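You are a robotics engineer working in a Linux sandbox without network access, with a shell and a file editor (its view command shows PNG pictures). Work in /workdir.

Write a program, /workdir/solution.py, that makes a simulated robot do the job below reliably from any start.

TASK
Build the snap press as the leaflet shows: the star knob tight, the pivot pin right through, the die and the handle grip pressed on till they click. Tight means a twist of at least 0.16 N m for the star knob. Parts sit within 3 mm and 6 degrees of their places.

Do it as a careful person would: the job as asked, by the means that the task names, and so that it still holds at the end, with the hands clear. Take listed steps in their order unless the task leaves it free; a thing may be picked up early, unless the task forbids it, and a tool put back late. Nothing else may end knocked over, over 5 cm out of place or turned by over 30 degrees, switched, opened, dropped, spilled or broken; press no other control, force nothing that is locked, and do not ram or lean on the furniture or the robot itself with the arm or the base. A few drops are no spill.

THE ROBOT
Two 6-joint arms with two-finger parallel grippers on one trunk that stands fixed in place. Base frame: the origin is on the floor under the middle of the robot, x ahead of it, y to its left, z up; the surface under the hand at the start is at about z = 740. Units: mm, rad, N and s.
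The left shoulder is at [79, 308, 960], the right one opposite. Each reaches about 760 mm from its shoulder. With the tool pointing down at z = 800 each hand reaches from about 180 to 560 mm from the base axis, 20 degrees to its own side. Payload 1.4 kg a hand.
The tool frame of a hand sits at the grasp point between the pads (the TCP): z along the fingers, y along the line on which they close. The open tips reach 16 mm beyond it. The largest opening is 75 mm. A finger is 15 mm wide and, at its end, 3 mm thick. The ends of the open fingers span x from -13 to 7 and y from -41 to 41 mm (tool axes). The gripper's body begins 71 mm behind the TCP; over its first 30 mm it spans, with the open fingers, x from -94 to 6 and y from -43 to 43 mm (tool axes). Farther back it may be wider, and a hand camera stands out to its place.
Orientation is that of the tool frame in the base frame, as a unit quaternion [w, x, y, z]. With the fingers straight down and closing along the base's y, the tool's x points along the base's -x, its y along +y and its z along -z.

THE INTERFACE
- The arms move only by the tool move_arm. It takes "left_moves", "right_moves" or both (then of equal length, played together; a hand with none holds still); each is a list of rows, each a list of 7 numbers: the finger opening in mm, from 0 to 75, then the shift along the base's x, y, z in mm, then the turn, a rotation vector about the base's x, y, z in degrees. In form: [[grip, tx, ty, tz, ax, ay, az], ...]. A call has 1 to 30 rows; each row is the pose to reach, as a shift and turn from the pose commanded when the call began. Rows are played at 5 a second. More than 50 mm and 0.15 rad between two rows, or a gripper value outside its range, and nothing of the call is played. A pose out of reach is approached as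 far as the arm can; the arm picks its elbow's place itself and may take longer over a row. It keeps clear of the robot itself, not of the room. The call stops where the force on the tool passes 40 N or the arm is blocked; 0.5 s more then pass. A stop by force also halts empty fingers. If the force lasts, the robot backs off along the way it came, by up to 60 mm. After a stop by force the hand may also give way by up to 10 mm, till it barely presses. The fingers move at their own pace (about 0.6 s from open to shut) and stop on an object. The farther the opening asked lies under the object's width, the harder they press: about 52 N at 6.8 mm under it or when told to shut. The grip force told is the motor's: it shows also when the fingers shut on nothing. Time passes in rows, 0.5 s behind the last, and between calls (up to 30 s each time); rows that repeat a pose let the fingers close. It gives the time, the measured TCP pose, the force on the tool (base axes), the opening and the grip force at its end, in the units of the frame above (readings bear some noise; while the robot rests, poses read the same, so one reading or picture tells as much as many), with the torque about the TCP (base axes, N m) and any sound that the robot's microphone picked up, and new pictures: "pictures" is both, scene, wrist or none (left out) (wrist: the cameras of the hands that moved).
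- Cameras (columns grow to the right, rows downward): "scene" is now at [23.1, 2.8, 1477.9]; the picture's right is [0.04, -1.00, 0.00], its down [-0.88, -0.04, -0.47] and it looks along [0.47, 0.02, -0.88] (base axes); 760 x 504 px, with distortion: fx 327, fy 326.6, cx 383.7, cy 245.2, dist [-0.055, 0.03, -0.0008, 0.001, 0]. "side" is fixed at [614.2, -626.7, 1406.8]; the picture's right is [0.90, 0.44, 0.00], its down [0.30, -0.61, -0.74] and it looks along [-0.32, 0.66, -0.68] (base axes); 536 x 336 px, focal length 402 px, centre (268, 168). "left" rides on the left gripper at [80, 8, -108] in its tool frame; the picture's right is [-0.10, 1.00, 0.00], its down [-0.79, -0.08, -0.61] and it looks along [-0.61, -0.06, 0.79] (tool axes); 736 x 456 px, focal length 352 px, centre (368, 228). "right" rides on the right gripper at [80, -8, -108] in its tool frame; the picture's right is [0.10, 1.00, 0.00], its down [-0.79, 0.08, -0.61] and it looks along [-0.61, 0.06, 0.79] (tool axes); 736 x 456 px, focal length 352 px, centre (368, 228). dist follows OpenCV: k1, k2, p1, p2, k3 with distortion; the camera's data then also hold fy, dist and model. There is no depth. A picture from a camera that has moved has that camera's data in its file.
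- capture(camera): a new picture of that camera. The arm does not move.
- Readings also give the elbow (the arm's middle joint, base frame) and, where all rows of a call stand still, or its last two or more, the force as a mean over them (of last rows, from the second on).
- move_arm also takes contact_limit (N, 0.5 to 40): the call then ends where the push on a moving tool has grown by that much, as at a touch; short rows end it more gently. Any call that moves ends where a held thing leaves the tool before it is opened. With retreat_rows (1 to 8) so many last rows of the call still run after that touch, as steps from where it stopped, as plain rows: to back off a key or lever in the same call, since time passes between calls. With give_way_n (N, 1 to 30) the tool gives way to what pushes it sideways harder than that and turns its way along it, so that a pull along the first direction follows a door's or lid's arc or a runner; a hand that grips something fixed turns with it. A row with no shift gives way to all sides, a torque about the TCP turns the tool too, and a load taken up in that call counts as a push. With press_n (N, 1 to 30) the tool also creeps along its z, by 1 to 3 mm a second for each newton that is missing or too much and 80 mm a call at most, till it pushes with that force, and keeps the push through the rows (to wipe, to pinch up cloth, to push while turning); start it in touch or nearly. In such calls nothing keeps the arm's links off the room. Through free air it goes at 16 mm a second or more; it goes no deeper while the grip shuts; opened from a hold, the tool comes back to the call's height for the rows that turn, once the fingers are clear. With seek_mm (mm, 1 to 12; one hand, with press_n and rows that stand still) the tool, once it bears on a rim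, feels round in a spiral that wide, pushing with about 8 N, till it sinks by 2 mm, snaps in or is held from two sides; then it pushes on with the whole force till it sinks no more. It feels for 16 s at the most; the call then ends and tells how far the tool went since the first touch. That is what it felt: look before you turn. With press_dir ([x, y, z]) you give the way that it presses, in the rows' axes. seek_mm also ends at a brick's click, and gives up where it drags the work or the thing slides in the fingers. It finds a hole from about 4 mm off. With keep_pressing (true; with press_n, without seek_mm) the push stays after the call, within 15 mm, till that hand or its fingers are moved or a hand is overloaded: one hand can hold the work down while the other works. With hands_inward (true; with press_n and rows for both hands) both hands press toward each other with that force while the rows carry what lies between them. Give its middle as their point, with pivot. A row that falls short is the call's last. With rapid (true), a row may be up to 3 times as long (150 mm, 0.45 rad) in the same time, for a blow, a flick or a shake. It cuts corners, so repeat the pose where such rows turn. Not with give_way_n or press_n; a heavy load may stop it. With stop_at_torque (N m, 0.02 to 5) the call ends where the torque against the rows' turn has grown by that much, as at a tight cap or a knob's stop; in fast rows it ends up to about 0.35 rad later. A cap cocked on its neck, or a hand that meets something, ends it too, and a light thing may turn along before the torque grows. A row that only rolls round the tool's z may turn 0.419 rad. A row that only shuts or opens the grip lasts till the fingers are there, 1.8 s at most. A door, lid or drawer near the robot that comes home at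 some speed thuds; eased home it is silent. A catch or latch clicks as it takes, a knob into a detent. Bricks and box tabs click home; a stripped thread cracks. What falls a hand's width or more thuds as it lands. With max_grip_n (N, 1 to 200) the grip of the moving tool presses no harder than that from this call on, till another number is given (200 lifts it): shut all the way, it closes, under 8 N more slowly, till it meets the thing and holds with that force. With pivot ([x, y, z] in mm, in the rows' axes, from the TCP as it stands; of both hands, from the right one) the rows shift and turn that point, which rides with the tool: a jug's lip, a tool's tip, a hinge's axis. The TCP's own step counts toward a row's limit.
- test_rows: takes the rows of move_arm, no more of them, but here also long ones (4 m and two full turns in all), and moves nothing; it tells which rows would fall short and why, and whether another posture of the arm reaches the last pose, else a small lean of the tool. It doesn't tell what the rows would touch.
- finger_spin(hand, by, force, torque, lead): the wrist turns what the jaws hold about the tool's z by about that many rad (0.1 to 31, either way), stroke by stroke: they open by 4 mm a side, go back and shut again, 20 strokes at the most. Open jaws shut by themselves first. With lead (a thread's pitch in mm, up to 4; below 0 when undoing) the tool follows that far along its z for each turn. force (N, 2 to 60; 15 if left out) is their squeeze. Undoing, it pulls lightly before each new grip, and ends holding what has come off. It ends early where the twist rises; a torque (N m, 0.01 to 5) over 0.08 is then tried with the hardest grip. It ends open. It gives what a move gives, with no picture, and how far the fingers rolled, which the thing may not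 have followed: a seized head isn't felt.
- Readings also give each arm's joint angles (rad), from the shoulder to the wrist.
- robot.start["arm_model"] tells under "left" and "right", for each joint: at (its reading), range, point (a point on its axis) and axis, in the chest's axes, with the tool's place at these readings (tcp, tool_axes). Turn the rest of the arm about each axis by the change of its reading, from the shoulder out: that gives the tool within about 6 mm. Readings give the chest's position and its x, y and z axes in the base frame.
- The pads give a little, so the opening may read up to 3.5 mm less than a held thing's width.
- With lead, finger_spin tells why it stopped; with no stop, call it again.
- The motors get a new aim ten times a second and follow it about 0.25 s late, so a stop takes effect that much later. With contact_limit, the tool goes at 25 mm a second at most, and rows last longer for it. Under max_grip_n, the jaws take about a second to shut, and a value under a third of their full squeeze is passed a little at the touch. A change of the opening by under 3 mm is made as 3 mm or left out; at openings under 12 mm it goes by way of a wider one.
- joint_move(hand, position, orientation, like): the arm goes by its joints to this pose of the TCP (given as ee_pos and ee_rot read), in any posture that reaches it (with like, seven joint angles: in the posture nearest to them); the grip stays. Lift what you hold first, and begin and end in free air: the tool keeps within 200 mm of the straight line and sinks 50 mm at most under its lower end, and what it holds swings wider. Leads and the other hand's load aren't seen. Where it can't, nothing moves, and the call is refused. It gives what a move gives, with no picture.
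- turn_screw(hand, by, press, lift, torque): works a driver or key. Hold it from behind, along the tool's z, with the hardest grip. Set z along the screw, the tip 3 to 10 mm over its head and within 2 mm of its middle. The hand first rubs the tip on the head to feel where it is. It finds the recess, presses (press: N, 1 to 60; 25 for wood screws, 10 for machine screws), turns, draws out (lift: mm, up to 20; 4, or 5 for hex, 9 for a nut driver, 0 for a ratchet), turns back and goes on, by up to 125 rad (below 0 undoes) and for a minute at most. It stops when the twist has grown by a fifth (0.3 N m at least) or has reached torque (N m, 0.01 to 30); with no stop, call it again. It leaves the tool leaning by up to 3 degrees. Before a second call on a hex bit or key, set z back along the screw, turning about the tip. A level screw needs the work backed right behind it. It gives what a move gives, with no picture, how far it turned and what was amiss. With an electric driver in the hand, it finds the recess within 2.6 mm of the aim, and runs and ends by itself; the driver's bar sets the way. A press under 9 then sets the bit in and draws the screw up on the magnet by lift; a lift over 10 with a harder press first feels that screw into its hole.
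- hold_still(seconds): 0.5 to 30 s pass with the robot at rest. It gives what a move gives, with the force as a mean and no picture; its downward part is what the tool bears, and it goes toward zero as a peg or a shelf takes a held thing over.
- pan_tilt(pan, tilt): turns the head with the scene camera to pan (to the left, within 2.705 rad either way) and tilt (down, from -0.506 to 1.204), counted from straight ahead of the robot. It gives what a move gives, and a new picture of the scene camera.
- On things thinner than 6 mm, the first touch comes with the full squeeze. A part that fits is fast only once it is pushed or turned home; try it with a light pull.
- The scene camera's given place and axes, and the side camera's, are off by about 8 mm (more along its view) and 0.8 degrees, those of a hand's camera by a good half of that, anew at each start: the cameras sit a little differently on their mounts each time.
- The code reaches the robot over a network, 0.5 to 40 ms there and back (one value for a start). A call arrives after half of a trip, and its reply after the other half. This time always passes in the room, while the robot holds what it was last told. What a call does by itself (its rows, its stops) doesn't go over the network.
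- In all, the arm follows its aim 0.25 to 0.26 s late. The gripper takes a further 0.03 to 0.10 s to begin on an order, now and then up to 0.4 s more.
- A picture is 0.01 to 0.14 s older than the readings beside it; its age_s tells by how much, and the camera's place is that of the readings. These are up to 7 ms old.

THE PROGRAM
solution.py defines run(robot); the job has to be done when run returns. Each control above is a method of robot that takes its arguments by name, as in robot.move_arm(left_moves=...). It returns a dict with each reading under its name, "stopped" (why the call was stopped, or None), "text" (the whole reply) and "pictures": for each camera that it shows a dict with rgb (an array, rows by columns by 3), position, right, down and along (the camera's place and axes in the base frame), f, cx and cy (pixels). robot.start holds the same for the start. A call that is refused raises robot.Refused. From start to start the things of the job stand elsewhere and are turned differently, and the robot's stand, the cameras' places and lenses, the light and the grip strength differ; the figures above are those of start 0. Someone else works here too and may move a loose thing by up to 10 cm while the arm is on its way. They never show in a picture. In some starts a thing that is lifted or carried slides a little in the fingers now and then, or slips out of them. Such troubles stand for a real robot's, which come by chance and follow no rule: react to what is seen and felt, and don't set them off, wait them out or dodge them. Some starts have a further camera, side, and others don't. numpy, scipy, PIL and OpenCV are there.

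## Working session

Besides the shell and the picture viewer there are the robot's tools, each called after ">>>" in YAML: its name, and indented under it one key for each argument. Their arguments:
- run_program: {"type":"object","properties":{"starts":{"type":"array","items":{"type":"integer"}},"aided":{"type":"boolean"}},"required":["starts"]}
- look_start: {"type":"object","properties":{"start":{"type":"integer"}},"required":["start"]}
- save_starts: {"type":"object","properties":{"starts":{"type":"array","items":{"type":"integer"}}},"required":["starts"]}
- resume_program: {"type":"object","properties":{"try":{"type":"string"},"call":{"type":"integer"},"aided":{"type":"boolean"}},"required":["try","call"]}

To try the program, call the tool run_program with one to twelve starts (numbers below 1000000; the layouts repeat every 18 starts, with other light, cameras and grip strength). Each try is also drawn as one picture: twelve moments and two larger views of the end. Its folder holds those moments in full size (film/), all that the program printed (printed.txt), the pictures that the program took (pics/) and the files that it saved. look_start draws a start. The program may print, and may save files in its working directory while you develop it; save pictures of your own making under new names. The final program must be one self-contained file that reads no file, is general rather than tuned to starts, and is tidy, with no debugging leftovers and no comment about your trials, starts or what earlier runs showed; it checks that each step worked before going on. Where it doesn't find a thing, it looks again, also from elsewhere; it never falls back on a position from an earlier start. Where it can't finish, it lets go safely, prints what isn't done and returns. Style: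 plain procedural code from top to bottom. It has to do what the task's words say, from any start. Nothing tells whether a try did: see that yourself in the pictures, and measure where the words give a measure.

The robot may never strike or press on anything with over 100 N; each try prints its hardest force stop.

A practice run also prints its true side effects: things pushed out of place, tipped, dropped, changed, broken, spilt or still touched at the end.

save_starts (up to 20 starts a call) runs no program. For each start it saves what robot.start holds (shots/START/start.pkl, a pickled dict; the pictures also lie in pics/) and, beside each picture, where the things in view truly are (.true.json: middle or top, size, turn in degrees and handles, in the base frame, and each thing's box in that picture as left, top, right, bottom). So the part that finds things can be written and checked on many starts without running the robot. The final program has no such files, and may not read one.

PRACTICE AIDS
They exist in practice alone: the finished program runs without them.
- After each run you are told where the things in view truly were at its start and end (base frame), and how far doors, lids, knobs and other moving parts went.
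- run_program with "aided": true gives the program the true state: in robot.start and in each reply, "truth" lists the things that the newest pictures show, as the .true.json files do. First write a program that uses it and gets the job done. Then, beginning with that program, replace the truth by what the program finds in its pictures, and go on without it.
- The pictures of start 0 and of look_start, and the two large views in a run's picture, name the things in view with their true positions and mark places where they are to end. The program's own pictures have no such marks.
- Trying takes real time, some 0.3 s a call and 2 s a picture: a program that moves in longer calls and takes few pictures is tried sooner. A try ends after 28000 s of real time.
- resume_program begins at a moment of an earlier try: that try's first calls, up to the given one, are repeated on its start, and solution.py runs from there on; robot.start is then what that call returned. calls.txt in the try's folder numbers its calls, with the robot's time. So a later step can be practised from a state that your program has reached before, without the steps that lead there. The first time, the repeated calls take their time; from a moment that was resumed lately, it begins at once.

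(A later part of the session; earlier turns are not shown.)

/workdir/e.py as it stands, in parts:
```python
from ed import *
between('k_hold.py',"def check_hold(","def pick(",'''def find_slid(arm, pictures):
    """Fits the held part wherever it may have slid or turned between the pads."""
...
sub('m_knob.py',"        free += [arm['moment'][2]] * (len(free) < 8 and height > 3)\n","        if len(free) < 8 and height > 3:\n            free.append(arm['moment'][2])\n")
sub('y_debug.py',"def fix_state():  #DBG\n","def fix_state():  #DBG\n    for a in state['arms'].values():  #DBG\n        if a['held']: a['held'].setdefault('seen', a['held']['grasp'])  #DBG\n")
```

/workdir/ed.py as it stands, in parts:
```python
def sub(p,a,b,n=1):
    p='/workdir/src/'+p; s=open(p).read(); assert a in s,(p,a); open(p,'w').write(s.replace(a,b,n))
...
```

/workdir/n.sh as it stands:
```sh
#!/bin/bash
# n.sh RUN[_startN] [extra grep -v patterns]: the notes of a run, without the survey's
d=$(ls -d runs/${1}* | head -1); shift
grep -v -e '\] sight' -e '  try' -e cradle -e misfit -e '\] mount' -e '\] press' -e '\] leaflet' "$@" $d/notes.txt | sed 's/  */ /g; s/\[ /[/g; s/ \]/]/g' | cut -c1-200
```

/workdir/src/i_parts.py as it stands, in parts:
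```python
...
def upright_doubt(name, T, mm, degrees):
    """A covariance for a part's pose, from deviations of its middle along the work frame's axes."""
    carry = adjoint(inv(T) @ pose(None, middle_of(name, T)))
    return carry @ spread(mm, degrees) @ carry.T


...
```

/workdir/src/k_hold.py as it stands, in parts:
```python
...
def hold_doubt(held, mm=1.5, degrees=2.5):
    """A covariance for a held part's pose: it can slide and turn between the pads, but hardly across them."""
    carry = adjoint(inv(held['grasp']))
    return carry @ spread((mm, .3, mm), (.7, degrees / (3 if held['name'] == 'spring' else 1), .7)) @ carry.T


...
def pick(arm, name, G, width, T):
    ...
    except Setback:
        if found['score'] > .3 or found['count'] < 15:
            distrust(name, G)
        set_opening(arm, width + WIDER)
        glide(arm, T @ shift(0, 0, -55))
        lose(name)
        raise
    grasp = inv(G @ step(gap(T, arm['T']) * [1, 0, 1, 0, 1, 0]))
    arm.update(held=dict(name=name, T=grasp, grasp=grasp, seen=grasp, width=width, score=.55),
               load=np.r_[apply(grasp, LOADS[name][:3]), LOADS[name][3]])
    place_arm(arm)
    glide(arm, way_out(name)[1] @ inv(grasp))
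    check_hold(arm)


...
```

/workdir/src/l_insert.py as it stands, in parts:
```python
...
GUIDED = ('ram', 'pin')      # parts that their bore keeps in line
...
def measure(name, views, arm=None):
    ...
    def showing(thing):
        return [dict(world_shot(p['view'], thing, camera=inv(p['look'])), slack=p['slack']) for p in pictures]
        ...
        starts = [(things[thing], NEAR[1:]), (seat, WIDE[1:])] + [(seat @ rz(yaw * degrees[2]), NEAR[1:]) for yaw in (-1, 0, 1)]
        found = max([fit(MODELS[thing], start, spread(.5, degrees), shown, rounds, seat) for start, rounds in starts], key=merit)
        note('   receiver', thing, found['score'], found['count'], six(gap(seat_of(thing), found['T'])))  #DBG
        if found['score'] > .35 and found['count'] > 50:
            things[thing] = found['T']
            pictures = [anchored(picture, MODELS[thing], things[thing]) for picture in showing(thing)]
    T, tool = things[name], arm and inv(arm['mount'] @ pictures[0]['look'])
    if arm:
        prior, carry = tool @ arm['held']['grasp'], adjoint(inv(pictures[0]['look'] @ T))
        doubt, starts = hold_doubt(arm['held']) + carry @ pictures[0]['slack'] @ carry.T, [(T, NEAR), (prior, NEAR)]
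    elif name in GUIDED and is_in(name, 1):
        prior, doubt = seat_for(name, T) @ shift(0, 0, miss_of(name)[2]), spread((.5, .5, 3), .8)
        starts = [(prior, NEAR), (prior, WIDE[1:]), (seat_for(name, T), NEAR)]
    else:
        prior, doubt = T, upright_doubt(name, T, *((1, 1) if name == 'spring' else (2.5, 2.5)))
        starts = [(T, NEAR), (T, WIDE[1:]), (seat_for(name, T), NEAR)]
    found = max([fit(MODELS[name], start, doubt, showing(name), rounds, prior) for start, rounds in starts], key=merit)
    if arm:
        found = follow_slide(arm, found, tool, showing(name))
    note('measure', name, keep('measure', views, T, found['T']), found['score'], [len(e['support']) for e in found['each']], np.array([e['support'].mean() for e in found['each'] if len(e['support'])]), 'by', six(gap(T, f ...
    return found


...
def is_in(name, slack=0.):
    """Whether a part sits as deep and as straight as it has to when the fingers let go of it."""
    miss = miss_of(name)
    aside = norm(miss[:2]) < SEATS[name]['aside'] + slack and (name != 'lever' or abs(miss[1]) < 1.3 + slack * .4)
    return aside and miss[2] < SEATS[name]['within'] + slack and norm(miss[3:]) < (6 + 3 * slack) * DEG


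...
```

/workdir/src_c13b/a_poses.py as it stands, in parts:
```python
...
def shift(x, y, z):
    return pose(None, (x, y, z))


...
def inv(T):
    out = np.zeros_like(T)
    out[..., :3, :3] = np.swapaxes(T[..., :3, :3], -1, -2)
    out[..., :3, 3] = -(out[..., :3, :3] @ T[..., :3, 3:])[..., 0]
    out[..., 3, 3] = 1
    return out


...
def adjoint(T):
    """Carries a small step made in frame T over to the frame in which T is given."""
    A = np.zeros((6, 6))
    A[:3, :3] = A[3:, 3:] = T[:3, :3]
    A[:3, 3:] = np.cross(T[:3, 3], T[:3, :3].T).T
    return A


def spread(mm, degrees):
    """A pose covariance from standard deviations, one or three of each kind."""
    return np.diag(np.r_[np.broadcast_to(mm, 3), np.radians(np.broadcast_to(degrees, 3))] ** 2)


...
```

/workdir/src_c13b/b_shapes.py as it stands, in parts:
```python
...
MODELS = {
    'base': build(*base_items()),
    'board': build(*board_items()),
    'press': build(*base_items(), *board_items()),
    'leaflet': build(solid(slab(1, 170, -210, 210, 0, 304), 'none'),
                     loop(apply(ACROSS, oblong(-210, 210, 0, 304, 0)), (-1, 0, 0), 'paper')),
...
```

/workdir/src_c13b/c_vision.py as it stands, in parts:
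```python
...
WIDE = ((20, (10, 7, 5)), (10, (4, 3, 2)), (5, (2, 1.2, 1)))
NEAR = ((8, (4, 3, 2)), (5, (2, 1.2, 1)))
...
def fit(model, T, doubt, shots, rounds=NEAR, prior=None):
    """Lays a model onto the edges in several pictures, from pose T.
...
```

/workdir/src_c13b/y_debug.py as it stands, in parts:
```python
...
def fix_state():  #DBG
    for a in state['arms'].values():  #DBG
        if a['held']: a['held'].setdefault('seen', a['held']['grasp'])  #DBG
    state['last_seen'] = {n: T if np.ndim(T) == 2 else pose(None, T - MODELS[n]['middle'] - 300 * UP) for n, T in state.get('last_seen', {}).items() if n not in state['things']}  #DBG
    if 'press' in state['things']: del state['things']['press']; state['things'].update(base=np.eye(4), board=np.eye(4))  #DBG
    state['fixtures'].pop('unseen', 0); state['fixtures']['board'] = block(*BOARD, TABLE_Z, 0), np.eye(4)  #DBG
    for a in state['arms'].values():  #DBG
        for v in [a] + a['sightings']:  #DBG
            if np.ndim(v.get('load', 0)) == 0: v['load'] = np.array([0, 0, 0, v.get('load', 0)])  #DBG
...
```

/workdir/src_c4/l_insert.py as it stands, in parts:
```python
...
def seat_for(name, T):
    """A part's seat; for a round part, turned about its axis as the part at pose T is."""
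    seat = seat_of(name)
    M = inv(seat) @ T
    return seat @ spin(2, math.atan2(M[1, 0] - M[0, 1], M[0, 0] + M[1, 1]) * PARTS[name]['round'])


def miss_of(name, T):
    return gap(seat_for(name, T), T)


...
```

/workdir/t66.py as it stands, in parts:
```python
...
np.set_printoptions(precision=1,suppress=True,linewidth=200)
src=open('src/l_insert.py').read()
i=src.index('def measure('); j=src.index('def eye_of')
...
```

```bash
cd /workdir; cat o0.txt o1.txt | awk '($4>1.5 || $5>2.5) ' | sort | awk '{print}' | cut -c1-120 | head -120; cat o0.txt o1.txt | grep -c .; cat o0.txt o1.txt | grep -c ' G$'
```

```text
045_start103 die 026 1.2 2.7 old 0.57 0.57 new 0.57 0.51  
045_start103 grip 195 SETBACK the press is not where it was
045_start103 grip 199 SETBACK the press is not where it was
045_start103 grip 201 5.1 0.8 old 0.46 0.42 new 0.50 0.48  
045_start103 knob 069 1.7 0.3 old 0.52 0.41 new 0.48 0.37  
045_start103 knob 087 2.3 1.5 old 0.53 0.53 new 0.53 0.52  
045_start103 ram 124 2.2 0.6 old 0.68 0.70 new 0.68 0.70  
045_start106 grip 130 1.9 0.2 old 0.81 0.79 new 0.82 0.79  
045_start106 grip 132 1.7 0.4 old 0.81 0.78 new 0.81 0.78  
045_start117 knob 044 1.2 4.3 old 0.49 0.48 new 0.47 0.47  
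045_start118 die 026 0.9 5.9 old 0.38 0.27 new 0.31 0.18 S 
045_start118 die 028 1.6 8.4 old 0.37 0.25 new 0.36 0.30 S 
045_start118 die 030 1.2 7.4 old 0.37 0.23 new 0.35 0.27 S 
045_start118 die 032 1.7 7.2 old 0.28 0.05 new 0.28 0.05 S 
045_start118 die 034 1.0 6.4 old 0.28 0.11 new 0.31 0.14 S 
045_start118 die 036 0.2 2.6 old 0.32 0.16 new 0.32 0.14 S 
045_start118 die 051 4.3 33.6 old 0.28 0.26 new 0.29 0.26 S G
045_start118 die 053 1.9 18.9 old 0.23 0.14 new 0.24 0.18 S 
045_start118 die 064 6.4 2.6 old 0.32 0.13 new 0.31 0.21 S G
046_start114 spring 061 4.6 0.1 old 0.67 0.73 new 0.68 0.73  
046_start120 grip 123 1.6 0.4 old 0.79 0.70 new 0.81 0.75  
046_start120 grip 135 1.9 0.8 old 0.64 0.54 new 0.65 0.56  
046_start120 grip 143 1.8 0.2 old 0.73 0.66 new 0.75 0.73  
046_start120 knob 035 1.9 0.2 old 0.51 0.46 new 0.51 0.47  
046_start120 knob 037 2.2 0.0 old 0.52 0.47 new 0.52 0.46  
046_start120 knob 039 1.7 0.2 old 0.48 0.40 new 0.49 0.44  
046_start136 grip 128 4.0 3.3 old 0.63 0.47 new 0.67 0.48 S 
046_start136 knob 039 1.8 0.3 old 0.41 0.20 new 0.57 0.58  
046_start136 knob 041 3.3 0.2 old 0.45 0.26 new 0.53 0.53  
046_start136 knob 051 2.1 0.2 old 0.51 0.32 new 0.54 0.41  
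047_start109 ram 090 2.3 0.1 old 0.62 0.53 new 0.70 0.64  
047_start111 knob 038 1.7 0.2 old 0.63 0.61 new 0.61 0.61  
047_start111 lever 088 2.7 0.4 old 0.67 0.69 new 0.72 0.68  
047_start111 lever 090 2.4 0.4 old 0.75 0.75 new 0.72 0.70  
047_start111 lever 092 1.6 0.4 old 0.77 0.70 new 0.77 0.71  
047_start113 knob 043 2.2 0.2 old 0.56 0.57 new 0.58 0.57  
047_start113 knob 045 2.4 0.2 old 0.58 0.55 new 0.58 0.55  
047_start113 knob 047 2.5 0.2 old 0.6 0.61 new 0.59 0.60  
049_start115 knob 045 1.6 0.4 old 0.56 0.50 new 0.54 0.48  
049_start116 knob 037 2.0 0.1 old 0.38 0.34 new 0.57 0.44  
049_start116 knob 041 5.0 1.3 old 0.47 0.17 new 0.58 0.40  
049_start116 knob 043 7.3 4.5 old 0.41 0.34 new 0.53 0.38  
049_start116 knob 045 8.8 0.8 old 0.38 0.13 new 0.54 0.34  
049_start116 knob 056 4.1 1.5 old 0.32 0.23 new 0.57 0.48  
049_start116 knob 058 4.0 1.2 old 0.35 0.28 new 0.55 0.48  
049_start116 knob 060 8.2 2.4 old 0.43 0.30 new 0.56 0.57  
049_start116 knob 062 7.7 2.4 old 0.43 0.15 new 0.48 0.21 S G
049_start116 knob 064 6.4 2.2 old 0.46 0.22 new 0.56 0.56  G
049_start116 knob 066 6.6 2.1 old 0.49 0.25 new 0.56 0.57  
049_start116 knob 068 1.8 0.5 old 0.38 0.26 new 0.52 0.47  
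049_start116 spring 088 4.0 0.9 old 0.54 0.43 new 0.51 0.33 S 
049_start116 spring 090 2.7 0.3 old 0.6 0.61 new 0.65 0.68  
049_start121 head 043 8.8 5.6 old 0.45 0.25 new 0.50 0.43  
049_start121 head 045 2.0 1.0 old 0.62 0.60 new 0.64 0.60  
049_start121 head 051 2.0 0.2 old 0.63 0.60 new 0.65 0.63 S G
049_start121 knob 062 4.2 2.0 old 0.48 0.40 new 0.50 0.42 S G
049_start121 knob 064 2.8 0.8 old 0.53 0.47 new 0.52 0.45  
049_start121 knob 066 3.3 1.2 old 0.5 0.34 new 0.50 0.40  
049_start121 knob 068 4.1 2.2 old 0.44 0.31 new 0.37 0.20 S 
049_start121 knob 070 11.1 5.4 old 0.53 0.43 new 0.32 0.07 S G
049_start121 knob 072 5.5 3.8 old 0.51 0.34 new 0.37 0.07 S 
049_start121 knob 084 2.7 0.2 old 0.56 0.43 new 0.51 0.35  
049_start121 knob 088 2.5 1.2 old 0.48 0.11 new 0.53 0.49  
049_start121 knob 090 8.2 3.6 old 0.52 0.51 new 0.47 0.45  
049_start121 knob 095 3.7 1.2 old 0.54 0.45 new 0.50 0.50  
049_start121 knob 097 3.7 0.3 old 0.58 0.50 new 0.54 0.51  G
049_start121 knob 099 1.6 0.6 old 0.56 0.44 new 0.57 0.53  
049_start121 lever 167 4.2 1.1 old 0.64 0.65 new 0.66 0.63  
049_start121 spring 125 6.8 2.0 old 0.59 0.49 new 0.70 0.73 S G
049_start121 spring 127 9.7 1.7 old 0.55 0.35 new 0.57 0.47  
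049_start121 spring 129 6.3 2.1 old 0.61 0.60 new 0.58 0.47  
049_start121 spring 131 6.2 2.1 old 0.57 0.49 new 0.58 0.47  
049_start121 spring 133 5.2 2.7 old 0.52 0.44 new 0.56 0.45  
049_start121 spring 135 7.4 1.7 old 0.66 0.61 new 0.64 0.59  
049_start122 die 006 5.1 30.0 old 0.53 0.55 new 0.57 0.60  
049_start122 die 008 6.6 34.0 old 0.5 0.54 new 0.73 0.84  
049_start122 die 010 6.5 33.5 old 0.49 0.53 new 0.71 0.81  
049_start122 die 012 6.4 34.3 old 0.52 0.57 new 0.72 0.82  
049_start122 die 014 4.4 33.5 old 0.49 0.43 new 0.69 0.72  
049_start122 die 016 4.8 35.0 old 0.49 0.43 new 0.66 0.69  
049_start122 die 018 4.4 34.4 old 0.49 0.40 new 0.66 0.71  
049_start122 die 020 4.9 35.6 old 0.54 0.57 new 0.66 0.70  
049_start122 knob 049 1.8 1.8 old 0.64 0.63 new 0.55 0.53  
049_start122 spring 071 3.1 0.5 old 0.52 0.41 new 0.49 0.52  
050_start125 knob 045 3.5 5.6 old 0.45 0.33 new 0.48 0.49  
050_start125 spring 059 3.3 0.8 old 0.46 0.46 new 0.49 0.54  
050_start126 head 035 7.2 2.5 old 0.4 0.27 new 0.45 0.35 S G
050_start126 head 037 7.3 3.1 old 0.39 0.28 new 0.47 0.36 S 
050_start126 head 039 7.3 3.5 old 0.39 0.27 new 0.45 0.36 S 
050_start126 head 045 2.8 1.0 old 0.51 0.39 new 0.49 0.35 S 
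050_start126 head 047 5.2 0.8 old 0.45 0.44 new 0.44 0.43  G
050_start126 head 054 1.6 0.2 old 0.51 0.42 new 0.50 0.44  
050_start126 head 081 3.0 0.4 old 0.55 0.50 new 0.56 0.51  
050_start126 head 083 1.9 0.4 old 0.46 0.36 new 0.47 0.32 S 
050_start137 spring 069 2.9 11.4 old 0.45 0.35 new 0.55 0.57 S G
050_start137 spring 071 3.5 10.5 old 0.57 0.51 new 0.60 0.59  
050_start137 spring 073 2.7 11.3 old 0.55 0.48 new 0.57 0.56  
050_start137 spring 075 3.2 10.9 old 0.57 0.41 new 0.54 0.51  
050_start137 spring 077 1.1 10.3 old 0.64 0.61 new 0.53 0.52  G
052_start135 spring 068 3.9 1.0 old 0.53 0.51 new 0.45 0.42  G
052_start135 spring 070 2.4 0.3 old 0.48 0.44 new 0.45 0.38  
052_start135 spring 072 2.2 0.6 old 0.54 0.46 new 0.49 0.42  
052_start135 spring 074 6.0 1.2 old 0.37 0.36 new 0.44 0.44  
052_start135 spring 076 3.6 1.2 old 0.48 0.44 new 0.41 0.42  
052_start135 spring 078 2.9 1.0 old 0.51 0.48 new 0.41 0.42  
052_start135 spring 080 3.3 1.3 old 0.53 0.47 new 0.45 0.40  
052_start135 spring 082 6.8 1.5 old 0.55 0.57 new 0.47 0.48  
052_start141 ram 091 1.6 0.6 old 0.53 0.57 new 0.56 0.61  
052_start142 ram 082 1.9 0.2 old 0.68 0.66 new 0.71 0.72  
053_start127 knob 040 22.3 12.7 old 0.41 0.42 new 0.46 0.32 S 
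053_start127 knob 046 22.2 11.8 old 0.41 0.42 new 0.46 0.29 S 
053_start127 spring 085 2.4 0.2 old 0.53 0.54 new 0.58 0.58  
1549
48
```

```bash
cd /workdir; ./n.sh 049_start121 -e anchor -e feed | sed -n '/plan knob/,/DONE knob/p' | cut -c1-190 | head -70; cat t65.py
```

```text
[239 111] plan knob left direct score 0.99 start 1.0 goal 1.0 sure 0.99 w 31.0 lean 50.02 best [1. 1.] [1. 1.]
[242 111] last look knob k058@341 0.57 82 [-0.01 1.93 0.01]
[249 111] at grasp [-0.2 -0.2 0.4 -0.2 -0.2 -0.2] [-0.6 1. 0.4] 32.9
[250 111] hold knob k059@350 w 32.9 score 0.49 84 [-0.3 0.4 -0. -0.1 4.1 0.6] F [1. -0.9 -2.1]
[251 112] hold knob k060@352 w 32.9 score 0.44 73 [-0.5 0.5 0.7 -0.1 3.6 0.5] F [-1.1 1.3 0.2]
[253 116] watch [-120.11 -67.17 -59.88] own [10.5 141.31 30.27] 1128
[255 116] hold knob k061@358 w 32.9 score 0.44 58 [-0.8 0.5 -0.1 0.1 -1. 0.3] F [1.5 -0.7 0.8]
[255 117] measure knob k062@359 0.48 [58, 101] [0.4 0.54] by [-1.8 -0.8 -1.3 -0.4 -1. -0.3] seat [1.2 -2.2 35.9 1. -0.4 0.] sd [0.57 0.68 0.47]
[258 117] hold knob k063@363 w 32.9 score 0.45 57 [-0.6 0.5 0.7 0. 4. 0.3] F [-0. -0.3 -1.]
[258 117] measure knob k064@364 0.53 [54, 101] [0.47 0.58] by [-1. 0.5 0.3 0.2 -0.4 0.3] seat [-0.8 -1. 36.6 0.5 0.4 -0.] sd [0.61 0.69 0.48]
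[260 117] hold knob k065@367 w 32.9 score 0.33 41 [-0.9 0.1 1.4 0.1 3.3 -0.1] F [0.7 -0.3 0.3]
[260 117] measure knob k066@368 0.5 [41, 101] [0.34 0.58] by [-0.3 0.4 -0. -0.1 0.9 -0.3] seat [-0.5 0.3 25.7 -1.1 -0.5 0.] sd [0.59 0.69 0.44]
[260 117] hold knob k067@369 w 32.9 score 0.32 41 [-0.8 0.1 1.3 0.1 3.2 -0.] F [0.7 -0.3 0.3]
[262 118] watch [-36.07 -157.87 84.12] own [-120.11 -67.18 -64.62] 1152
[262 120] slid2? 0.44 0.31 0.4 0.27 [-1.9 0.7 2.5 -0. 0.3 0.1]
[262 120] measure knob k068@374 0.44 [41, 99, 96] [0.31 0.58 0.36] by [0.8 -2.6 1.2 0.2 1.1 0.4] seat [2.1 1.2 26.9 -2.2 -0.3 0.] sd [0.5 0.4 0.35]
[293 120] eased [-0.6 -0.9 17.4 0.3 -0. -0.2] [-0.2 -0.7 -0.5]
[293 120] hold knob k069@406 w 32.9 score 0.39 13 [0.5 0.1 0.8 0. -0.1 0.] F [0.7 -0.2 -0.5]
[293 121] measure knob k070@407 0.53 [19, 95] [0.43 0.58] by [-0. -1.9 -0. -0.2 -0.6 0.2] seat [2.8 -0.6 17.4 0.6 0.2 0.] sd [1.04 0.49 0.85]
[295 121] hold knob k071@410 w 32.9 score 0.48 37 [-1.1 0. 0.3 -0.1 -1.2 0.1] F [5.5 -1.91 -0.8]
[295 121] measure knob k072@411 0.51 [39, 99] [0.34 0.6] by [-0.2 -0.3 0.4 -0.2 -0.4 -0.1] seat [0.1 -0.2 25.7 0.4 -0.3 -0.] sd [1.01 0.46 0.67]
[295 121] hold knob k073@412 w 32.9 score 0.51 37 [-1.1 -0. 0.4 -0.1 -1.1 0.2] F [5.5 -1.91 -0.8]
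[297 122] watch [-151.52 -4.33 -65.62] own [-38.62 -156.8 81.16] 1155
[297 122] measure knob k074@417 0.57 [40, 98, 94] [0.38 0.62 0.63] by [0. 0.7 0.3 0.5 0. 0.1] seat [-0.6 -0.1 25.4 0.4 0.2 0.] sd [0.31 0.38 0.36]
[311 122] eased [-0.7 1.5 7.7 0.5 0.5 -0.] [0.99 2.8 0.1]
[311 122] hold knob k075@432 w 32.9 score 0.57 11 [0.4 0. 0.3 0. 0.6 -0.] F [-2.8 1. 0.1]
[311 122] measure knob k076@433 0.61 [11, 76] [0.78 0.62] by [-0.2 4. -1.4 -0. -1.1 -0.4] seat [-5.6 -0.8 6.4 0.6 0.5 -0.] sd [0.43 1.08 0.61]
[317 123] slid? 0.26 0.38 [-0.8 0.8 -0.9 -0. -3.6 0.4]
[317 123] hold knob k077@440 w 32.9 score 0.38 49 [0. 0. -0. -0. -0. -0.] F [-0.2 0.4 -0.7]
[317 123] measure knob k078@441 0.57 [47, 91] [0.37 0.7] by [-1.3 -0.1 -1.4 -0.4 -4.5 -0.1] seat [2.1 0.9 26.9 -0.6 -0.9 0.] sd [0.34 0.73 0.46]
[317 123] hold knob k079@442 w 32.9 score 0.31 47 [0.1 0.1 -0.2 -0.1 0.3 0.2] F [-0.2 0.4 -0.7]
[319 131] watch [-46.83 -135. 56.63] own [-151.83 -8.04 -66.36] 1147
[319 131] measure knob k080@447 0.54 [46, 90, 63] [0.35 0.68 0.52] by [0.2 -2.2 1.5 0.1 0.5 0.1] seat [4.2 1. 28.4 -1. -0.7 -0.] sd [0.33 0.42 0.35]
[352 131] eased [-0.3 1.4 15.5 0.9 0. -0.3] [0.79 1.01 -0.1]
[352 131] hold knob k081@481 w 32.9 score 0.41 11 [1.6 -0. 1.3 0. 1.9 -0.] F [-1. 0.8 -0.1]
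[352 131] measure knob k082@482 0.52 [18, 105] [0.46 0.55] by [-0.5 -1.5 -0.7 0.1 0.3 0.3] seat [0.1 -0.8 14.9 -0.3 1. -0.] sd [0.88 0.51 0.78]
[356 131] hold knob k083@487 w 32.9 score 0.45 35 [-0.2 0. 2. -0.2 6.1 0.1] F [1.7 0.5 -0.6]
[356 131] measure knob k084@488 0.56 [36, 103] [0.43 0.62] by [0.5 1.1 1.2 -0. -0.4 -0.2] seat [-0.7 1.3 27. 0.6 -0.2 -0.] sd [0.91 0.48 0.56]
[359 132] hold knob k085@492 w 32.9 score 0.47 37 [0.3 -0. 1.4 -0.1 6.1 0.1] F [-6.7 2.21 -1.1]
[359 132] measure knob k086@493 0.56 [37, 109] [0.48 0.6] by [-0.5 0.6 -0.1 -0.3 0.2 0.] seat [-1. -0.2 25.9 -0.1 -0.4 0.] sd [0.88 0.47 0.61]
[359 132] hold knob k087@494 w 32.9 score 0.36 39 [0.8 -0.1 0.9 0.1 5.6 -0.2] F [-6.7 2.21 -1.1]
[361 133] watch [-127.86 -43. -53.5] own [-45.04 -134.66 54.4] 1153
[361 135] slid2? 0.48 0.11 0.52 0.45 [-3.9 1.6 2.8 -0.6 3.5 0.4]
[361 135] measure knob k088@499 0.48 [38, 82, 107] [0.11 0.52 0.59] by [-0.8 -0.2 -0.8 0.1 0.8 0.1] seat [-0.2 -1.8 27. -1. -0.4 -0.] sd [0.34 0.39 0.34]
[376 135] eased [-1. 3.1 8.8 0.6 0.5 -0.4] [-0.31 1.1 0.3]
[376 135] hold knob k089@515 w 32.9 score 0.46 12 [1.6 -0. 1.2 0. 1.5 -0.] F [-1.1 -0.3 0.3]
[376 135] measure knob k090@516 0.52 [13, 88] [0.69 0.51] by [-1.5 2.2 -2.3 0.1 2.3 0.1] seat [-5.4 -2.5 6.5 -2.8 0.7 0.] sd [0.55 0.84 0.6]
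[377 135] SETBACK the knob does not go in k091@517
[379 136] base k092@520 5.11 0.52 0.51 [-3. 0.3 -0. 0. 0. -1.1]
[380 136] hold knob k093@522 w 32.9 score 0.47 74 [0.4 0.1 0.9 -0.1 7. 0.3] F [-2.1 0.6 -0.2]
[382 138] watch [-148.28 -40.92 -55.31] own [12.98 144.04 35.5] 1155
[387 138] hold knob k094@531 w 32.9 score 0.53 62 [0.3 0.2 1.2 -0. 6.9 0.1] F [-0.7 0.3 -1.4]
[387 138] measure knob k095@532 0.54 [60, 91] [0.45 0.61] by [2.1 0. 0.6 0.1 -2.7 -0.2] seat [0.5 1.5 38.5 2.8 -0. -0.] sd [0.38 0.68 0.42]
[389 138] hold knob k096@535 w 32.9 score 0.5 57 [0.5 0.2 1. -0. 6.5 0.1] F [2.2 -1.3 0.3]
[389 138] measure knob k097@536 0.58 [56, 93] [0.5 0.65] by [0.1 0.1 0.1 0.1 0.1 -0.1] seat [0.1 0.4 36.7 -0. 0.4 0.] sd [0.38 0.67 0.42]
[394 138] hold knob k098@542 w 32.9 score 0.46 43 [1.1 -0.2 0.6 -0.1 6. 0.1] F [0.7 1. 0.4]
[394 138] measure knob k099@543 0.56 [44, 95] [0.44 0.64] by [0.4 0.5 -0.8 -0.3 0.3 -0.1] seat [-0.7 0.8 24. -0.4 -0.2 0.] sd [0.37 0.68 0.38]
[394 139] hold knob k100@544 w 32.9 score 0.47 43 [1.1 -0.2 0.6 0.1 6.3 -0.1] F [0.7 1. 0.4]
[396 140] watch [-19.81 -142.61 57.04] own [-148.05 -45.09 -59.09] 1195
[396 140] measure knob k101@549 0.57 [45, 94, 90] [0.44 0.63 0.61] by [0.2 -0.9 0.6 0.2 0.1 -0.] seat [0.1 1.1 24.4 -0.5 0. 0.] sd [0.32 0.31 0.28]
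[408 140] eased [-0.4 0.9 7.1 0.3 0.1 0.1] [0.6 0.21 -0.6]
[408 140] hold knob k102@562 w 32.9 score 0.61 12 [1.5 -0. 1. 0.1 3.1 -0.1] F [-0.2 0.6 -0.6]
[408 140] measure knob k103@563 0.61 [13, 120] [0.73 0.61] by [-0.1 -0.2 0.8 0.1 0.3 0.] seat [-0.6 -0.5 7.9 -0.4 0.4 0.] sd [0.87 0.51 0.73]
[411 141] measure knob k104@568 0.52 [8, 120] [0.26 0.55] by [-0.6 -0.1 0.2 -0.4 0.2 -1.3] seat [-0.3 -0.9 8.2 -0.6 -0.1 0.] sd [0.94 0.54 0.77]
[411 141] strokes right [104.92 64.92] 30.0
[417 141] stroke 7.5 0.11 32.9 [-1.6 0.6 -2.1 0.6 0.3 0.3]
[422 141] stroke 7.36 0.07 33.1 [1.2 1.1 -1.6 0.4 -0.3 0.6]
[427 141] stroke 7.22 0.02 33.4 [1.3 0.4 -0.7 0.5 -0.4 0.6]
[432 141] stroke 7.08 0.08 33.4 [1.6 1.1 -1.8 0.4 -0.3 0.5]
[437 141] stroke 6.94 0.1 32.9 [0.6 0.9 0.9 0.4 -0.2 0.3]
from dev import *
import dev,sys
np.set_printoptions(precision=1,suppress=True,linewidth=200)
ims=[]
for a in sys.argv[1:]:
    run,k,name=a.split(':')
    views,T0,T1=load_k(run,k); arm=next((a for a in state['arms'].values() if a['held']),None)
    state['things'][name]=T0; dev.keep=lambda *a:''
    print(a); f=measure(name,views,arm)
    row=[]
    for e in f['each']:
        look=e['T']@inv(f['T']); v=e['shot']['view']
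        row.append(draw(v,[(MODELS[name],e['T'])]+[(MODELS[n],look@state['things'][n]) for n in ('base','head') if n!=name],k=1))
    row+=[row[0]*0]*(3-len(row)); ims.append(np.hstack(row))
cv2.imwrite('v/a.png',cv2.resize(np.vstack(ims),None,fx=.85,fy=.85,interpolation=cv2.INTER_AREA))
```

```bash
cd /workdir; ./n.sh 052_start135 -e anchor -e feed -e receiver| sed -n '/plan spring/,/DONE spring/p' | cut -c1-190 | head -50; grep -h ' G$' o0.txt o1.txt | sort
```

```text
[601 91] plan spring left direct score 0.64 start 0.99 goal 0.95 sure 0.68 w 28.0 lean 40.5 best [1. 0.88] [1. 0.]
[604 91] last look spring k060@713 0.4 51 [0.74 0.13 -0.23]
[609 91] at grasp [1. -1. 1.1 0.2 0.5 0.] [0.5 0.4 0.] 27.4
[610 91] hold spring k061@720 w 27.4 score 0.47 41 [-0.8 0. 1.5 -0. 0.5 0.] F [1.88 2.32 -1.5]
[611 91] hold spring k062@722 w 27.4 score 0.45 42 [-0.3 0. 0.7 -0.1 0.3 0.1] F [-1.9 -0.62 -0.2]
[613 93] watch [-171.95 -64.46 -36.28] own [-53.77 120.53 48.61] 838
[615 93] hold spring k063@728 w 27.4 score 0.48 51 [-0.3 0.1 0.7 -0.1 0.1 0.] F [0.49 0.7 -0.1]
[615 93] measure spring k064@729 0.49 [42, 41] [0.4 0.63] by [-0.7 0.8 0.4 0.5 1.1 -0.] seat [-0.2 0.7 25.9 1.3 0. -0.] sd [0.32 0.29 0.26]
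[621 93] hold spring k065@736 w 27.4 score 0.53 50 [-0.6 -0. 1.1 -0.1 0.3 0.1] F [1.01 -1.09 -0.3]
[621 94] measure spring k066@737 0.5 [54, 42] [0.52 0.53] by [0.9 -3.6 1.6 -0.1 -2. -1.2] seat [-2.1 -0.6 14.4 -1.9 0.1 -0.] sd [0.32 0.77 0.39]
[624 94] hold spring k067@741 w 27.4 score 0.49 40 [-2.3 0.1 -1.2 -0.1 -0.2 -0.] F [-4.22 2.37 -0.6]
[624 94] measure spring k068@742 0.53 [52, 41] [0.51 0.62] by [-1.4 3.3 -3. 0.4 1.1 1.2] seat [1.5 2.7 11.5 1.1 -0.6 -0.] sd [0.31 0.28 0.25]
[629 94] hold spring k069@748 w 27.4 score 0.47 52 [-0.3 0.1 0.3 -0. -0.2 0.] F [-3.51 0.87 -1.2]
[629 95] measure spring k070@749 0.48 [51, 43] [0.44 0.58] by [0.9 -0.1 0.8 -0.2 0.4 0.1] seat [-0.7 -1.4 12.9 0.3 0.7 0.] sd [0.3 0.28 0.25]
[629 95] hold spring k071@750 w 27.4 score 0.54 52 [-0.4 0. 0.6 0. 0.1 0.] F [-3.51 0.87 -1.2]
[631 96] watch [40.27 -201.66 15.8] own [-172.75 -64.57 -39.81] 812
[631 97] measure spring k072@755 0.54 [51, 43, 14] [0.46 0.6 0.78] by [0.1 -0.4 -0.2 -0. 0.3 0.1] seat [-0.5 -1.4 13. 0.5 0.6 0.] sd [0.3 0.28 0.24]
[644 97] eased [1. 0.1 4.4 0.1 -0.2 -0.2] [1.38 3.26 0.4]
[645 97] hook 180 [-0.3 -0.1 2.4 0.1 -11.4 0.] [1. 0.51 3.7]
[646 97] hook 180 [2.7 -0.4 0.6 0.3 -0.9 -0.1] [-1.72 2.29 2.1]
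[647 97] hook 180 [1.3 0.4 0.2 0.1 -0.4 -0.1] [-0.7 -0.21 2.2]
[648 97] hold spring k073@773 w 27.4 score 0.38 36 [-0.4 0.1 1.4 -0.2 0.1 0.1] F [-3.71 0.97 -0.9]
[648 97] measure spring k074@774 0.37 [21, 11] [0.36 0.53] by [1.5 0.2 -1.5 -0.8 -0.9 -0.] seat [1.4 -3.5 -0.8 -1.6 0.2 0.] sd [1.61 0.91 1.04]
[650 97] hold spring k075@777 w 27.4 score 0.45 53 [2.2 0.1 1.8 -0.1 -0.1 0.] F [-0.8 0.19 -0.4]
[650 98] measure spring k076@778 0.48 [45, 17] [0.44 0.68] by [-1.9 -0.2 0.7 0.3 0.8 0.] seat [-0.9 2.9 13.6 0.7 -0.1 0.] sd [1.07 0.34 0.46]
[655 98] hold spring k077@784 w 27.4 score 0.43 52 [-0.5 0.1 -0.3 -0. -0.2 -0.1] F [-3.8 0.47 -1.]
[655 98] measure spring k078@785 0.51 [52, 15] [0.48 0.73] by [0.2 -0.1 1.4 -0. -0.5 -0.] seat [-0.5 0.4 13.4 -0.4 -0.1 0.] sd [1.01 0.32 0.44]
[655 98] hold spring k079@786 w 27.4 score 0.44 52 [-0.4 0.1 -0.3 -0. -0.2 -0.] F [-3.8 0.47 -1.]
[657 100] watch [-181.76 -44.44 -30.92] own [40.33 -203.81 17.29] 828
[657 100] measure spring k080@791 0.53 [52, 16, 42] [0.47 0.77 0.57] by [-0.3 0.3 -0.5 0.5 0.2 0.] seat [-0.3 0.2 13.4 0. -0.3 -0.] sd [0.29 0.28 0.23]
[671 100] eased [0.5 0.7 5.4 0. -0.2 -0.1] [-0.48 -1.84 0.3]
[672 100] hook 180 [-2.2 0.4 3.8 0.2 -11.1 -0.1] [3.2 -0.07 2.2]
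[673 100] hook 180 [2.1 -0.6 0.6 0.2 -0.7 -0.1] [-2.02 2.38 0.4]
[674 100] hook 180 [0.2 0.7 0.6 0.1 -0.2 0.1] [0.6 0.2 2.2]
[675 100] hold spring k081@810 w 27.4 score 0.45 44 [1. 0.1 2.2 -0.1 0.6 0.] F [2.91 -0.98 -0.2]
[675 101] measure spring k082@811 0.55 [32, 24] [0.6 0.57] by [0.2 -1.3 -3.9 -0.3 0. 0.] seat [0.5 -0.6 -2.5 -0.2 0. -0.] sd [0.3 0.28 0.29]
[678 101] measure spring k083@816 0.65 [31, 34] [0.74 0.65] by [-0.5 0.8 -1.1 0.5 0.1 0.1] seat [0.4 -0.4 -3.8 0.1 -0.4 0.] sd [0.3 0.34 0.25]
[678 101] DONE spring k084@816 [0.5 0.3 -3.8 0.4 -0. 0.] False
045_start103 grip 191 0.7 0.4 old 0.61 0.52 new 0.62 0.53 S G
045_start103 knob 065 0.3 0.7 old 0.49 0.36 new 0.52 0.43 S G
045_start105 ram 070 0.2 0.1 old 0.72 0.68 new 0.73 0.68 S G
045_start106 knob 049 0.7 0.6 old 0.46 0.34 new 0.47 0.35  G
045_start106 ram 078 0.1 0.0 old 0.6 0.58 new 0.60 0.58  G
045_start117 head 023 0.1 0.2 old 0.62 0.61 new 0.55 0.50  G
045_start117 ram 067 0.0 0.0 old 0.74 0.69 new 0.74 0.69 S G
045_start118 die 018 0.0 0.0 old 0.35 0.18 new 0.35 0.18 S G
045_start118 die 047 0.0 0.0 old 0.26 0.24 new 0.26 0.24 S G
045_start118 die 049 0.1 0.0 old 0.25 0.14 new 0.25 0.14 S G
045_start118 die 051 4.3 33.6 old 0.28 0.26 new 0.29 0.26 S G
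045_start118 die 062 0.0 0.0 old 0.28 0.20 new 0.28 0.20 S G
045_start118 die 064 6.4 2.6 old 0.32 0.13 new 0.31 0.21 S G
046_start124 spring 058 0.2 0.3 old 0.7 0.70 new 0.70 0.72 S G
047_start109 pin 159 0.1 0.0 old 0.55 0.41 new 0.55 0.42  G
047_start109 ram 082 0.0 0.0 old 0.66 0.59 new 0.66 0.59 S G
047_start109 spring 075 0.0 0.0 old 0.59 0.52 new 0.59 0.53  G
047_start110 spring 066 0.2 0.4 old 0.59 0.51 new 0.60 0.52  G
047_start111 ram 067 0.0 0.0 old 0.59 0.45 new 0.59 0.45 S G
047_start113 die 012 0.0 0.0 old 0.68 0.76 new 0.68 0.76 S G
047_start113 die 014 0.0 0.1 old 0.52 0.39 new 0.51 0.40 S G
047_start113 head 028 0.4 0.1 old 0.51 0.45 new 0.51 0.45 S G
049_start115 lever 095 0.1 0.0 old 0.8 0.67 new 0.80 0.67 S G
049_start116 knob 062 7.7 2.4 old 0.43 0.15 new 0.48 0.21 S G
049_start116 knob 064 6.4 2.2 old 0.46 0.22 new 0.56 0.56  G
049_start116 spring 082 0.0 0.0 old 0.55 0.44 new 0.56 0.44 S G
049_start121 head 051 2.0 0.2 old 0.63 0.60 new 0.65 0.63 S G
049_start121 knob 062 4.2 2.0 old 0.48 0.40 new 0.50 0.42 S G
049_start121 knob 070 11.1 5.4 old 0.53 0.43 new 0.32 0.07 S G
049_start121 knob 074 0.7 0.5 old 0.57 0.38 new 0.60 0.61 S G
049_start121 knob 082 0.2 0.3 old 0.52 0.46 new 0.51 0.47  G
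049_start121 knob 097 3.7 0.3 old 0.58 0.50 new 0.54 0.51  G
049_start121 pin 190 0.0 0.0 old 0.43 0.17 new 0.43 0.17 S G
049_start121 spring 125 6.8 2.0 old 0.59 0.49 new 0.70 0.73 S G
050_start126 head 035 7.2 2.5 old 0.4 0.27 new 0.45 0.35 S G
050_start126 head 047 5.2 0.8 old 0.45 0.44 new 0.44 0.43  G
050_start126 head 052 0.4 0.1 old 0.53 0.46 new 0.51 0.43  G
050_start126 head 067 0.0 0.0 old 0.59 0.54 new 0.59 0.54  G
050_start126 pin 183 1.1 1.1 old 0.36 0.15 new 0.40 0.19 S G
050_start126 spring 120 0.1 0.1 old 0.69 0.68 new 0.69 0.68 S G
050_start137 spring 069 2.9 11.4 old 0.45 0.35 new 0.55 0.57 S G
050_start137 spring 077 1.1 10.3 old 0.64 0.61 new 0.53 0.52  G
052_start135 spring 066 0.1 0.1 old 0.5 0.52 new 0.51 0.52  G
052_start135 spring 068 3.9 1.0 old 0.53 0.51 new 0.45 0.42  G
052_start141 ram 079 1.4 2.2 old 0.45 0.33 new 0.62 0.58 S G
053_start127 spring 079 0.1 0.1 old 0.62 0.64 new 0.61 0.64  G
053_start130 grip 128 0.1 0.0 old 0.83 0.81 new 0.83 0.81  G
053_start130 spring 054 0.1 0.0 old 0.64 0.57 new 0.64 0.57 S G
```

```bash
cd /workdir; cp -r src src_c14a; cat ed.py; python3 - <<'E'
exec(open('ed.py').read())
sub('l_insert.py','''    if arm:
        prior, carry = tool @ arm['held']['grasp'], adjoint(inv(pictures[0]['look'] @ T))
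        doubt, starts = hold_doubt(arm['held']) + carry @ pictures[0]['slack'] @ carry.T, [(T, NEAR), (prior, NEAR)]
    elif name in GUIDED and is_in(name, 1):
        prior, doubt = seat_for(name, T) @ shift(0, 0, miss_of(name)[2]), spread((.5, .5, 3), .8)
        starts = [(prior, NEAR), (prior, WIDE[1:]), (seat_for(name, T), NEAR)]
    else:
        prior, doubt = T, upright_doubt(name, T, *((1, 1) if name == 'spring' else (2.5, 2.5)))
        starts = [(T, NEAR), (T, WIDE[1:]), (seat_for(name, T), NEAR)]
    found = max([fit(MODELS[name], start, doubt, showing(name), rounds, prior) for start, rounds in starts], key=merit)
''','''    if arm:
        prior, taken, carry = tool @ arm['held']['grasp'], tool @ arm['held']['taken'], adjoint(inv(pictures[0]['look'] @ T))
        doubt = hold_doubt(arm['held']) + carry @ pictures[0]['slack'] @ carry.T
        starts = [(T, NEAR, prior), (prior, NEAR, prior), (taken, NEAR, taken)]
    else:
        if name in GUIDED and is_in(name, 1):
            prior, doubt = seat_for(name, T) @ shift(0, 0, miss_of(name)[2]), spread((.5, .5, 3), .8)
        else:
            prior, doubt = T, upright_doubt(name, T, *((1, 1) if name == 'spring' else (2.5, 2.5)))
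        starts = [(prior, NEAR, prior), (prior, WIDE[1:], prior), (seat_for(name, T), NEAR, prior)]
    found = max([fit(MODELS[name], start, doubt, showing(name), rounds, prior) for start, rounds, prior in starts], key=merit)
''')
sub('k_hold.py',"T=grasp, grasp=grasp, seen=grasp,","T=grasp, grasp=grasp, seen=grasp, taken=grasp,")
sub('y_debug.py',"if a['held']: a['held'].setdefault('seen', a['held']['grasp'])","if a['held']: a['held'].setdefault('seen', a['held']['grasp']); a['held'].setdefault('taken', a['held']['grasp'])")
E
cat dev.py | head -40
cp o0.txt o0_old.txt; cp o1.txt o1_old.txt
(OMP_NUM_THREADS=1 python3 t74.py 0 > o0.txt 2>&1 &) ; OMP_NUM_THREADS=1 timeout 560 python3 t74.py 1 > o1.txt 2>&1; wc -l o0.txt o1.txt
```

```text
def sub(p,a,b,n=1):
    p='/workdir/src/'+p; s=open(p).read(); assert a in s,(p,a); open(p,'w').write(s.replace(a,b,n))
def between(p,a,b,new):
    p='/workdir/src/'+p; s=open(p).read(); i=s.index(a); j=s.index(b,i+1) if b else len(s); open(p,'w').write(s[:i]+new+s[j:])
import glob
for f in sorted(glob.glob('/workdir/src/[a-y]_*.py')): exec(compile(open(f).read(),f,'exec'))
from mont import mont,lab
def note(*a): print(*[round(float(x),2) if isinstance(x,(float,np.floating)) else x for x in a])
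def fat(v):
    v=dict(v); v['rgb']=cv2.imdecode(v.pop('png'),1); v.setdefault('partner',(75,shift(0,0,3000))); v.setdefault('arms',[v['other']] if 'other' in v else []); return v
def load(path):
    s,views=pickle.load(open(path,'rb'))[:2]; state.clear(); state.update(s); refresh(); return [fat(v) for v in views]
def draw(view,items,k=2,box=None,occ=(),pad=20,spacing=3,flip=None):
    """items: (model, T in camera frame)"""
    im=cv2.resize(view['rgb'][:,:,::-1],None,fx=k,fy=k,interpolation=cv2.INTER_CUBIC); allp=[]
    for i,(m,T) in enumerate(items):
        o=outline(view,m,T,[x for j,x in enumerate(items) if j!=i]+list(occ),spacing)
        for p,inn in zip(o['uv'],o['faint']):
            cv2.circle(im,tuple(np.round(((p+.5)*k-.5)*8).astype(int)),6,(0,255,255) if inn else (255,0,255),-1,cv2.LINE_AA,3)
        if i==0 or box=='all': allp.append(o['uv'])
    if box in('auto','all'):
        P=np.vstack(allp)
        if len(P)==0: return im[:50,:50]
        a=np.maximum(P.min(0)-pad,0)*k; b=(P.max(0)+pad)*k; im=im[int(a[1]):int(b[1]),int(a[0]):int(b[0])]
    elif box: im=im[int(box[1]*k):int(box[3]*k),int(box[0]*k):int(box[2]*k)]
    if flip if flip is not None else 'hand' in view: im=im[::-1,::-1]
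    return np.ascontiguousarray(im)
def sized(im,w,h):
    k=min(h/im.shape[0],w/im.shape[1]); return cv2.resize(im,None,fx=k,fy=k,interpolation=cv2.INTER_AREA if k<1 else cv2.INTER_CUBIC)

import json
LONG={'head':'press head','spring':'return spring','ram':'press ram','lever':'press lever','pin':'pivot pin','die':'lower die','knob':'star knob','grip':'handle grip'}
def truth(start):
    T={}
    for f in glob.glob(f'/workdir/shots/{start%18}/pics/*.true.json'):
        for t in json.load(open(f))['things']: T[t['name']]=t
    o=np.array(T['snap press work board']['centre'])+[50,0,0]; o[2]=749
    return {k:(np.array(T[n]['centre'])-o,T[n]['tilt'],T[n]['yaw']) for k,n in LONG.items()}

def refresh():
    fix_state()
    state['fixtures']={'table':(block(-2000,2000,-2000,2000,-60,TABLE_Z),np.eye(4)),'board':(block(*BOARD,TABLE_Z,0),np.eye(4))}
def load_state(r):
    state.clear(); state.update(pickle.load(open(f'/workdir/states/{r}.pkl','rb'))); refresh()
  724 o0.txt
  773 o1.txt
 1497 total
```

```bash
cd /workdir; sleep 60; wc -l o0.txt o1.txt; cat > t75.py <<'E'
import re,numpy as np
def rd(fs):
    d={}
    for f in fs:
        for l in open(f):
            p=l.split()
            if len(p)>10 and p[5]=='old': d[tuple(p[:3])]=[float(x) for x in (p[3],p[4],p[6],p[7],p[9],p[10])]+[' '.join(p[11:])]
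    return d
a,b=rd(['o0_old.txt','o1_old.txt']),rd(['o0.txt','o1.txt'])
print(len(a),len(b))
for k in sorted(b):
    if k in a and (abs(a[k][0]-b[k][0])>.8 or abs(a[k][4]-b[k][4])>.03): print(k,a[k],b[k])
for d in (a,b):
    v=np.array([x[:6] for x in d.values()]); print(v.mean(0),(v[:,4]<v[:,2]-.05).sum(),(v[:,4]>v[:,2]+.05).sum())
E
python3 t75.py
```

```text
  776 o0.txt
  773 o1.txt
 1549 total
1547 1547
('045_start106', 'ram', '086') [1.3, 0.1, 0.64, 0.43, 0.64, 0.71, ''] [0.0, 0.1, 0.64, 0.43, 0.63, 0.71, '']
('045_start118', 'die', '026') [0.9, 5.9, 0.38, 0.27, 0.31, 0.18, 'S'] [0.5, 2.5, 0.38, 0.27, 0.34, 0.2, 'S']
('045_start118', 'die', '049') [0.1, 0.0, 0.25, 0.14, 0.25, 0.14, 'S G'] [1.4, 13.3, 0.25, 0.14, 0.23, 0.12, 'S']
('045_start118', 'die', '051') [4.3, 33.6, 0.28, 0.26, 0.29, 0.26, 'S G'] [1.6, 2.4, 0.28, 0.26, 0.25, 0.2, 'S']
('047_start109', 'ram', '090') [2.3, 0.1, 0.62, 0.53, 0.7, 0.64, ''] [0.2, 0.0, 0.62, 0.53, 0.61, 0.54, '']
('047_start113', 'die', '014') [0.0, 0.1, 0.52, 0.39, 0.51, 0.4, 'S G'] [0.1, 0.2, 0.52, 0.39, 0.47, 0.38, 'S']
('049_start116', 'spring', '088') [4.0, 0.9, 0.54, 0.43, 0.51, 0.33, 'S'] [0.0, 0.0, 0.54, 0.43, 0.55, 0.44, 'S']
('049_start121', 'knob', '070') [11.1, 5.4, 0.53, 0.43, 0.32, 0.07, 'S G'] [1.8, 0.8, 0.53, 0.43, 0.31, 0.29, 'S']
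('049_start121', 'knob', '072') [5.5, 3.8, 0.51, 0.34, 0.37, 0.07, 'S'] [1.6, 0.3, 0.51, 0.34, 0.53, 0.4, '']
('049_start121', 'knob', '074') [0.7, 0.5, 0.57, 0.38, 0.6, 0.61, 'S G'] [0.6, 0.2, 0.57, 0.38, 0.57, 0.42, 'G']
('049_start121', 'knob', '088') [2.5, 1.2, 0.48, 0.11, 0.53, 0.49, ''] [1.4, 1.2, 0.48, 0.11, 0.54, 0.49, 'G']
('049_start121', 'knob', '090') [8.2, 3.6, 0.52, 0.51, 0.47, 0.45, ''] [4.9, 3.3, 0.52, 0.51, 0.47, 0.44, '']
('049_start121', 'knob', '095') [3.7, 1.2, 0.54, 0.45, 0.5, 0.5, ''] [2.3, 1.3, 0.54, 0.45, 0.53, 0.49, '']
('049_start121', 'knob', '097') [3.7, 0.3, 0.58, 0.5, 0.54, 0.51, 'G'] [2.1, 0.4, 0.58, 0.5, 0.55, 0.5, '']
('049_start121', 'spring', '129') [6.3, 2.1, 0.61, 0.6, 0.58, 0.47, ''] [0.1, 0.0, 0.61, 0.6, 0.61, 0.6, 'G']
('049_start121', 'spring', '131') [6.2, 2.1, 0.57, 0.49, 0.58, 0.47, ''] [0.2, 0.2, 0.57, 0.49, 0.55, 0.47, '']
('049_start121', 'spring', '133') [5.2, 2.7, 0.52, 0.44, 0.56, 0.45, ''] [0.3, 0.1, 0.52, 0.44, 0.53, 0.47, '']
('049_start121', 'spring', '135') [7.4, 1.7, 0.66, 0.61, 0.64, 0.59, ''] [0.1, 0.1, 0.66, 0.61, 0.66, 0.59, '']
('050_start126', 'head', '052') [0.4, 0.1, 0.53, 0.46, 0.51, 0.43, 'G'] [2.3, 0.5, 0.53, 0.46, 0.51, 0.47, '']
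('050_start126', 'head', '054') [1.6, 0.2, 0.51, 0.42, 0.5, 0.44, ''] [1.9, 0.4, 0.51, 0.42, 0.39, 0.16, 'S']
('050_start126', 'head', '056') [0.2, 0.1, 0.52, 0.43, 0.51, 0.39, 'S'] [1.4, 0.7, 0.52, 0.43, 0.42, 0.19, 'S']
('050_start126', 'head', '058') [0.3, 0.3, 0.42, 0.13, 0.42, 0.14, 'S'] [4.5, 0.4, 0.42, 0.13, 0.42, 0.21, 'S']
('050_start126', 'head', '075') [0.5, 0.4, 0.56, 0.49, 0.53, 0.4, ''] [0.0, 0.0, 0.56, 0.49, 0.56, 0.49, '']
('050_start137', 'spring', '075') [3.2, 10.9, 0.57, 0.41, 0.54, 0.51, ''] [1.5, 0.7, 0.57, 0.41, 0.54, 0.44, 'G']
('050_start137', 'spring', '077') [1.1, 10.3, 0.64, 0.61, 0.53, 0.52, 'G'] [0.1, 0.1, 0.64, 0.61, 0.64, 0.62, '']
('052_start135', 'spring', '068') [3.9, 1.0, 0.53, 0.51, 0.45, 0.42, 'G'] [0.0, 0.0, 0.53, 0.51, 0.53, 0.5, 'G']
('052_start135', 'spring', '070') [2.4, 0.3, 0.48, 0.44, 0.45, 0.38, ''] [0.0, 0.5, 0.48, 0.44, 0.48, 0.43, '']
('052_start135', 'spring', '072') [2.2, 0.6, 0.54, 0.46, 0.49, 0.42, ''] [0.0, 0.0, 0.54, 0.46, 0.54, 0.46, '']
('052_start135', 'spring', '074') [6.0, 1.2, 0.37, 0.36, 0.44, 0.44, ''] [1.0, 0.7, 0.37, 0.36, 0.39, 0.4, '']
('052_start135', 'spring', '076') [3.6, 1.2, 0.48, 0.44, 0.41, 0.42, ''] [0.6, 0.6, 0.48, 0.44, 0.48, 0.44, '']
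('052_start135', 'spring', '078') [2.9, 1.0, 0.51, 0.48, 0.41, 0.42, ''] [0.0, 0.0, 0.51, 0.48, 0.5, 0.48, '']
('052_start135', 'spring', '080') [3.3, 1.3, 0.53, 0.47, 0.45, 0.4, ''] [0.0, 0.0, 0.53, 0.47, 0.53, 0.47, '']
('052_start135', 'spring', '082') [6.8, 1.5, 0.55, 0.57, 0.47, 0.48, ''] [0.0, 0.0, 0.55, 0.57, 0.54, 0.57, '']
[0.4        0.43555268 0.61486102 0.55478992 0.61726568 0.56184228] 18 39
[0.34634777 0.39243697 0.61486102 0.55478992 0.61753717 0.56212023] 12 39
```

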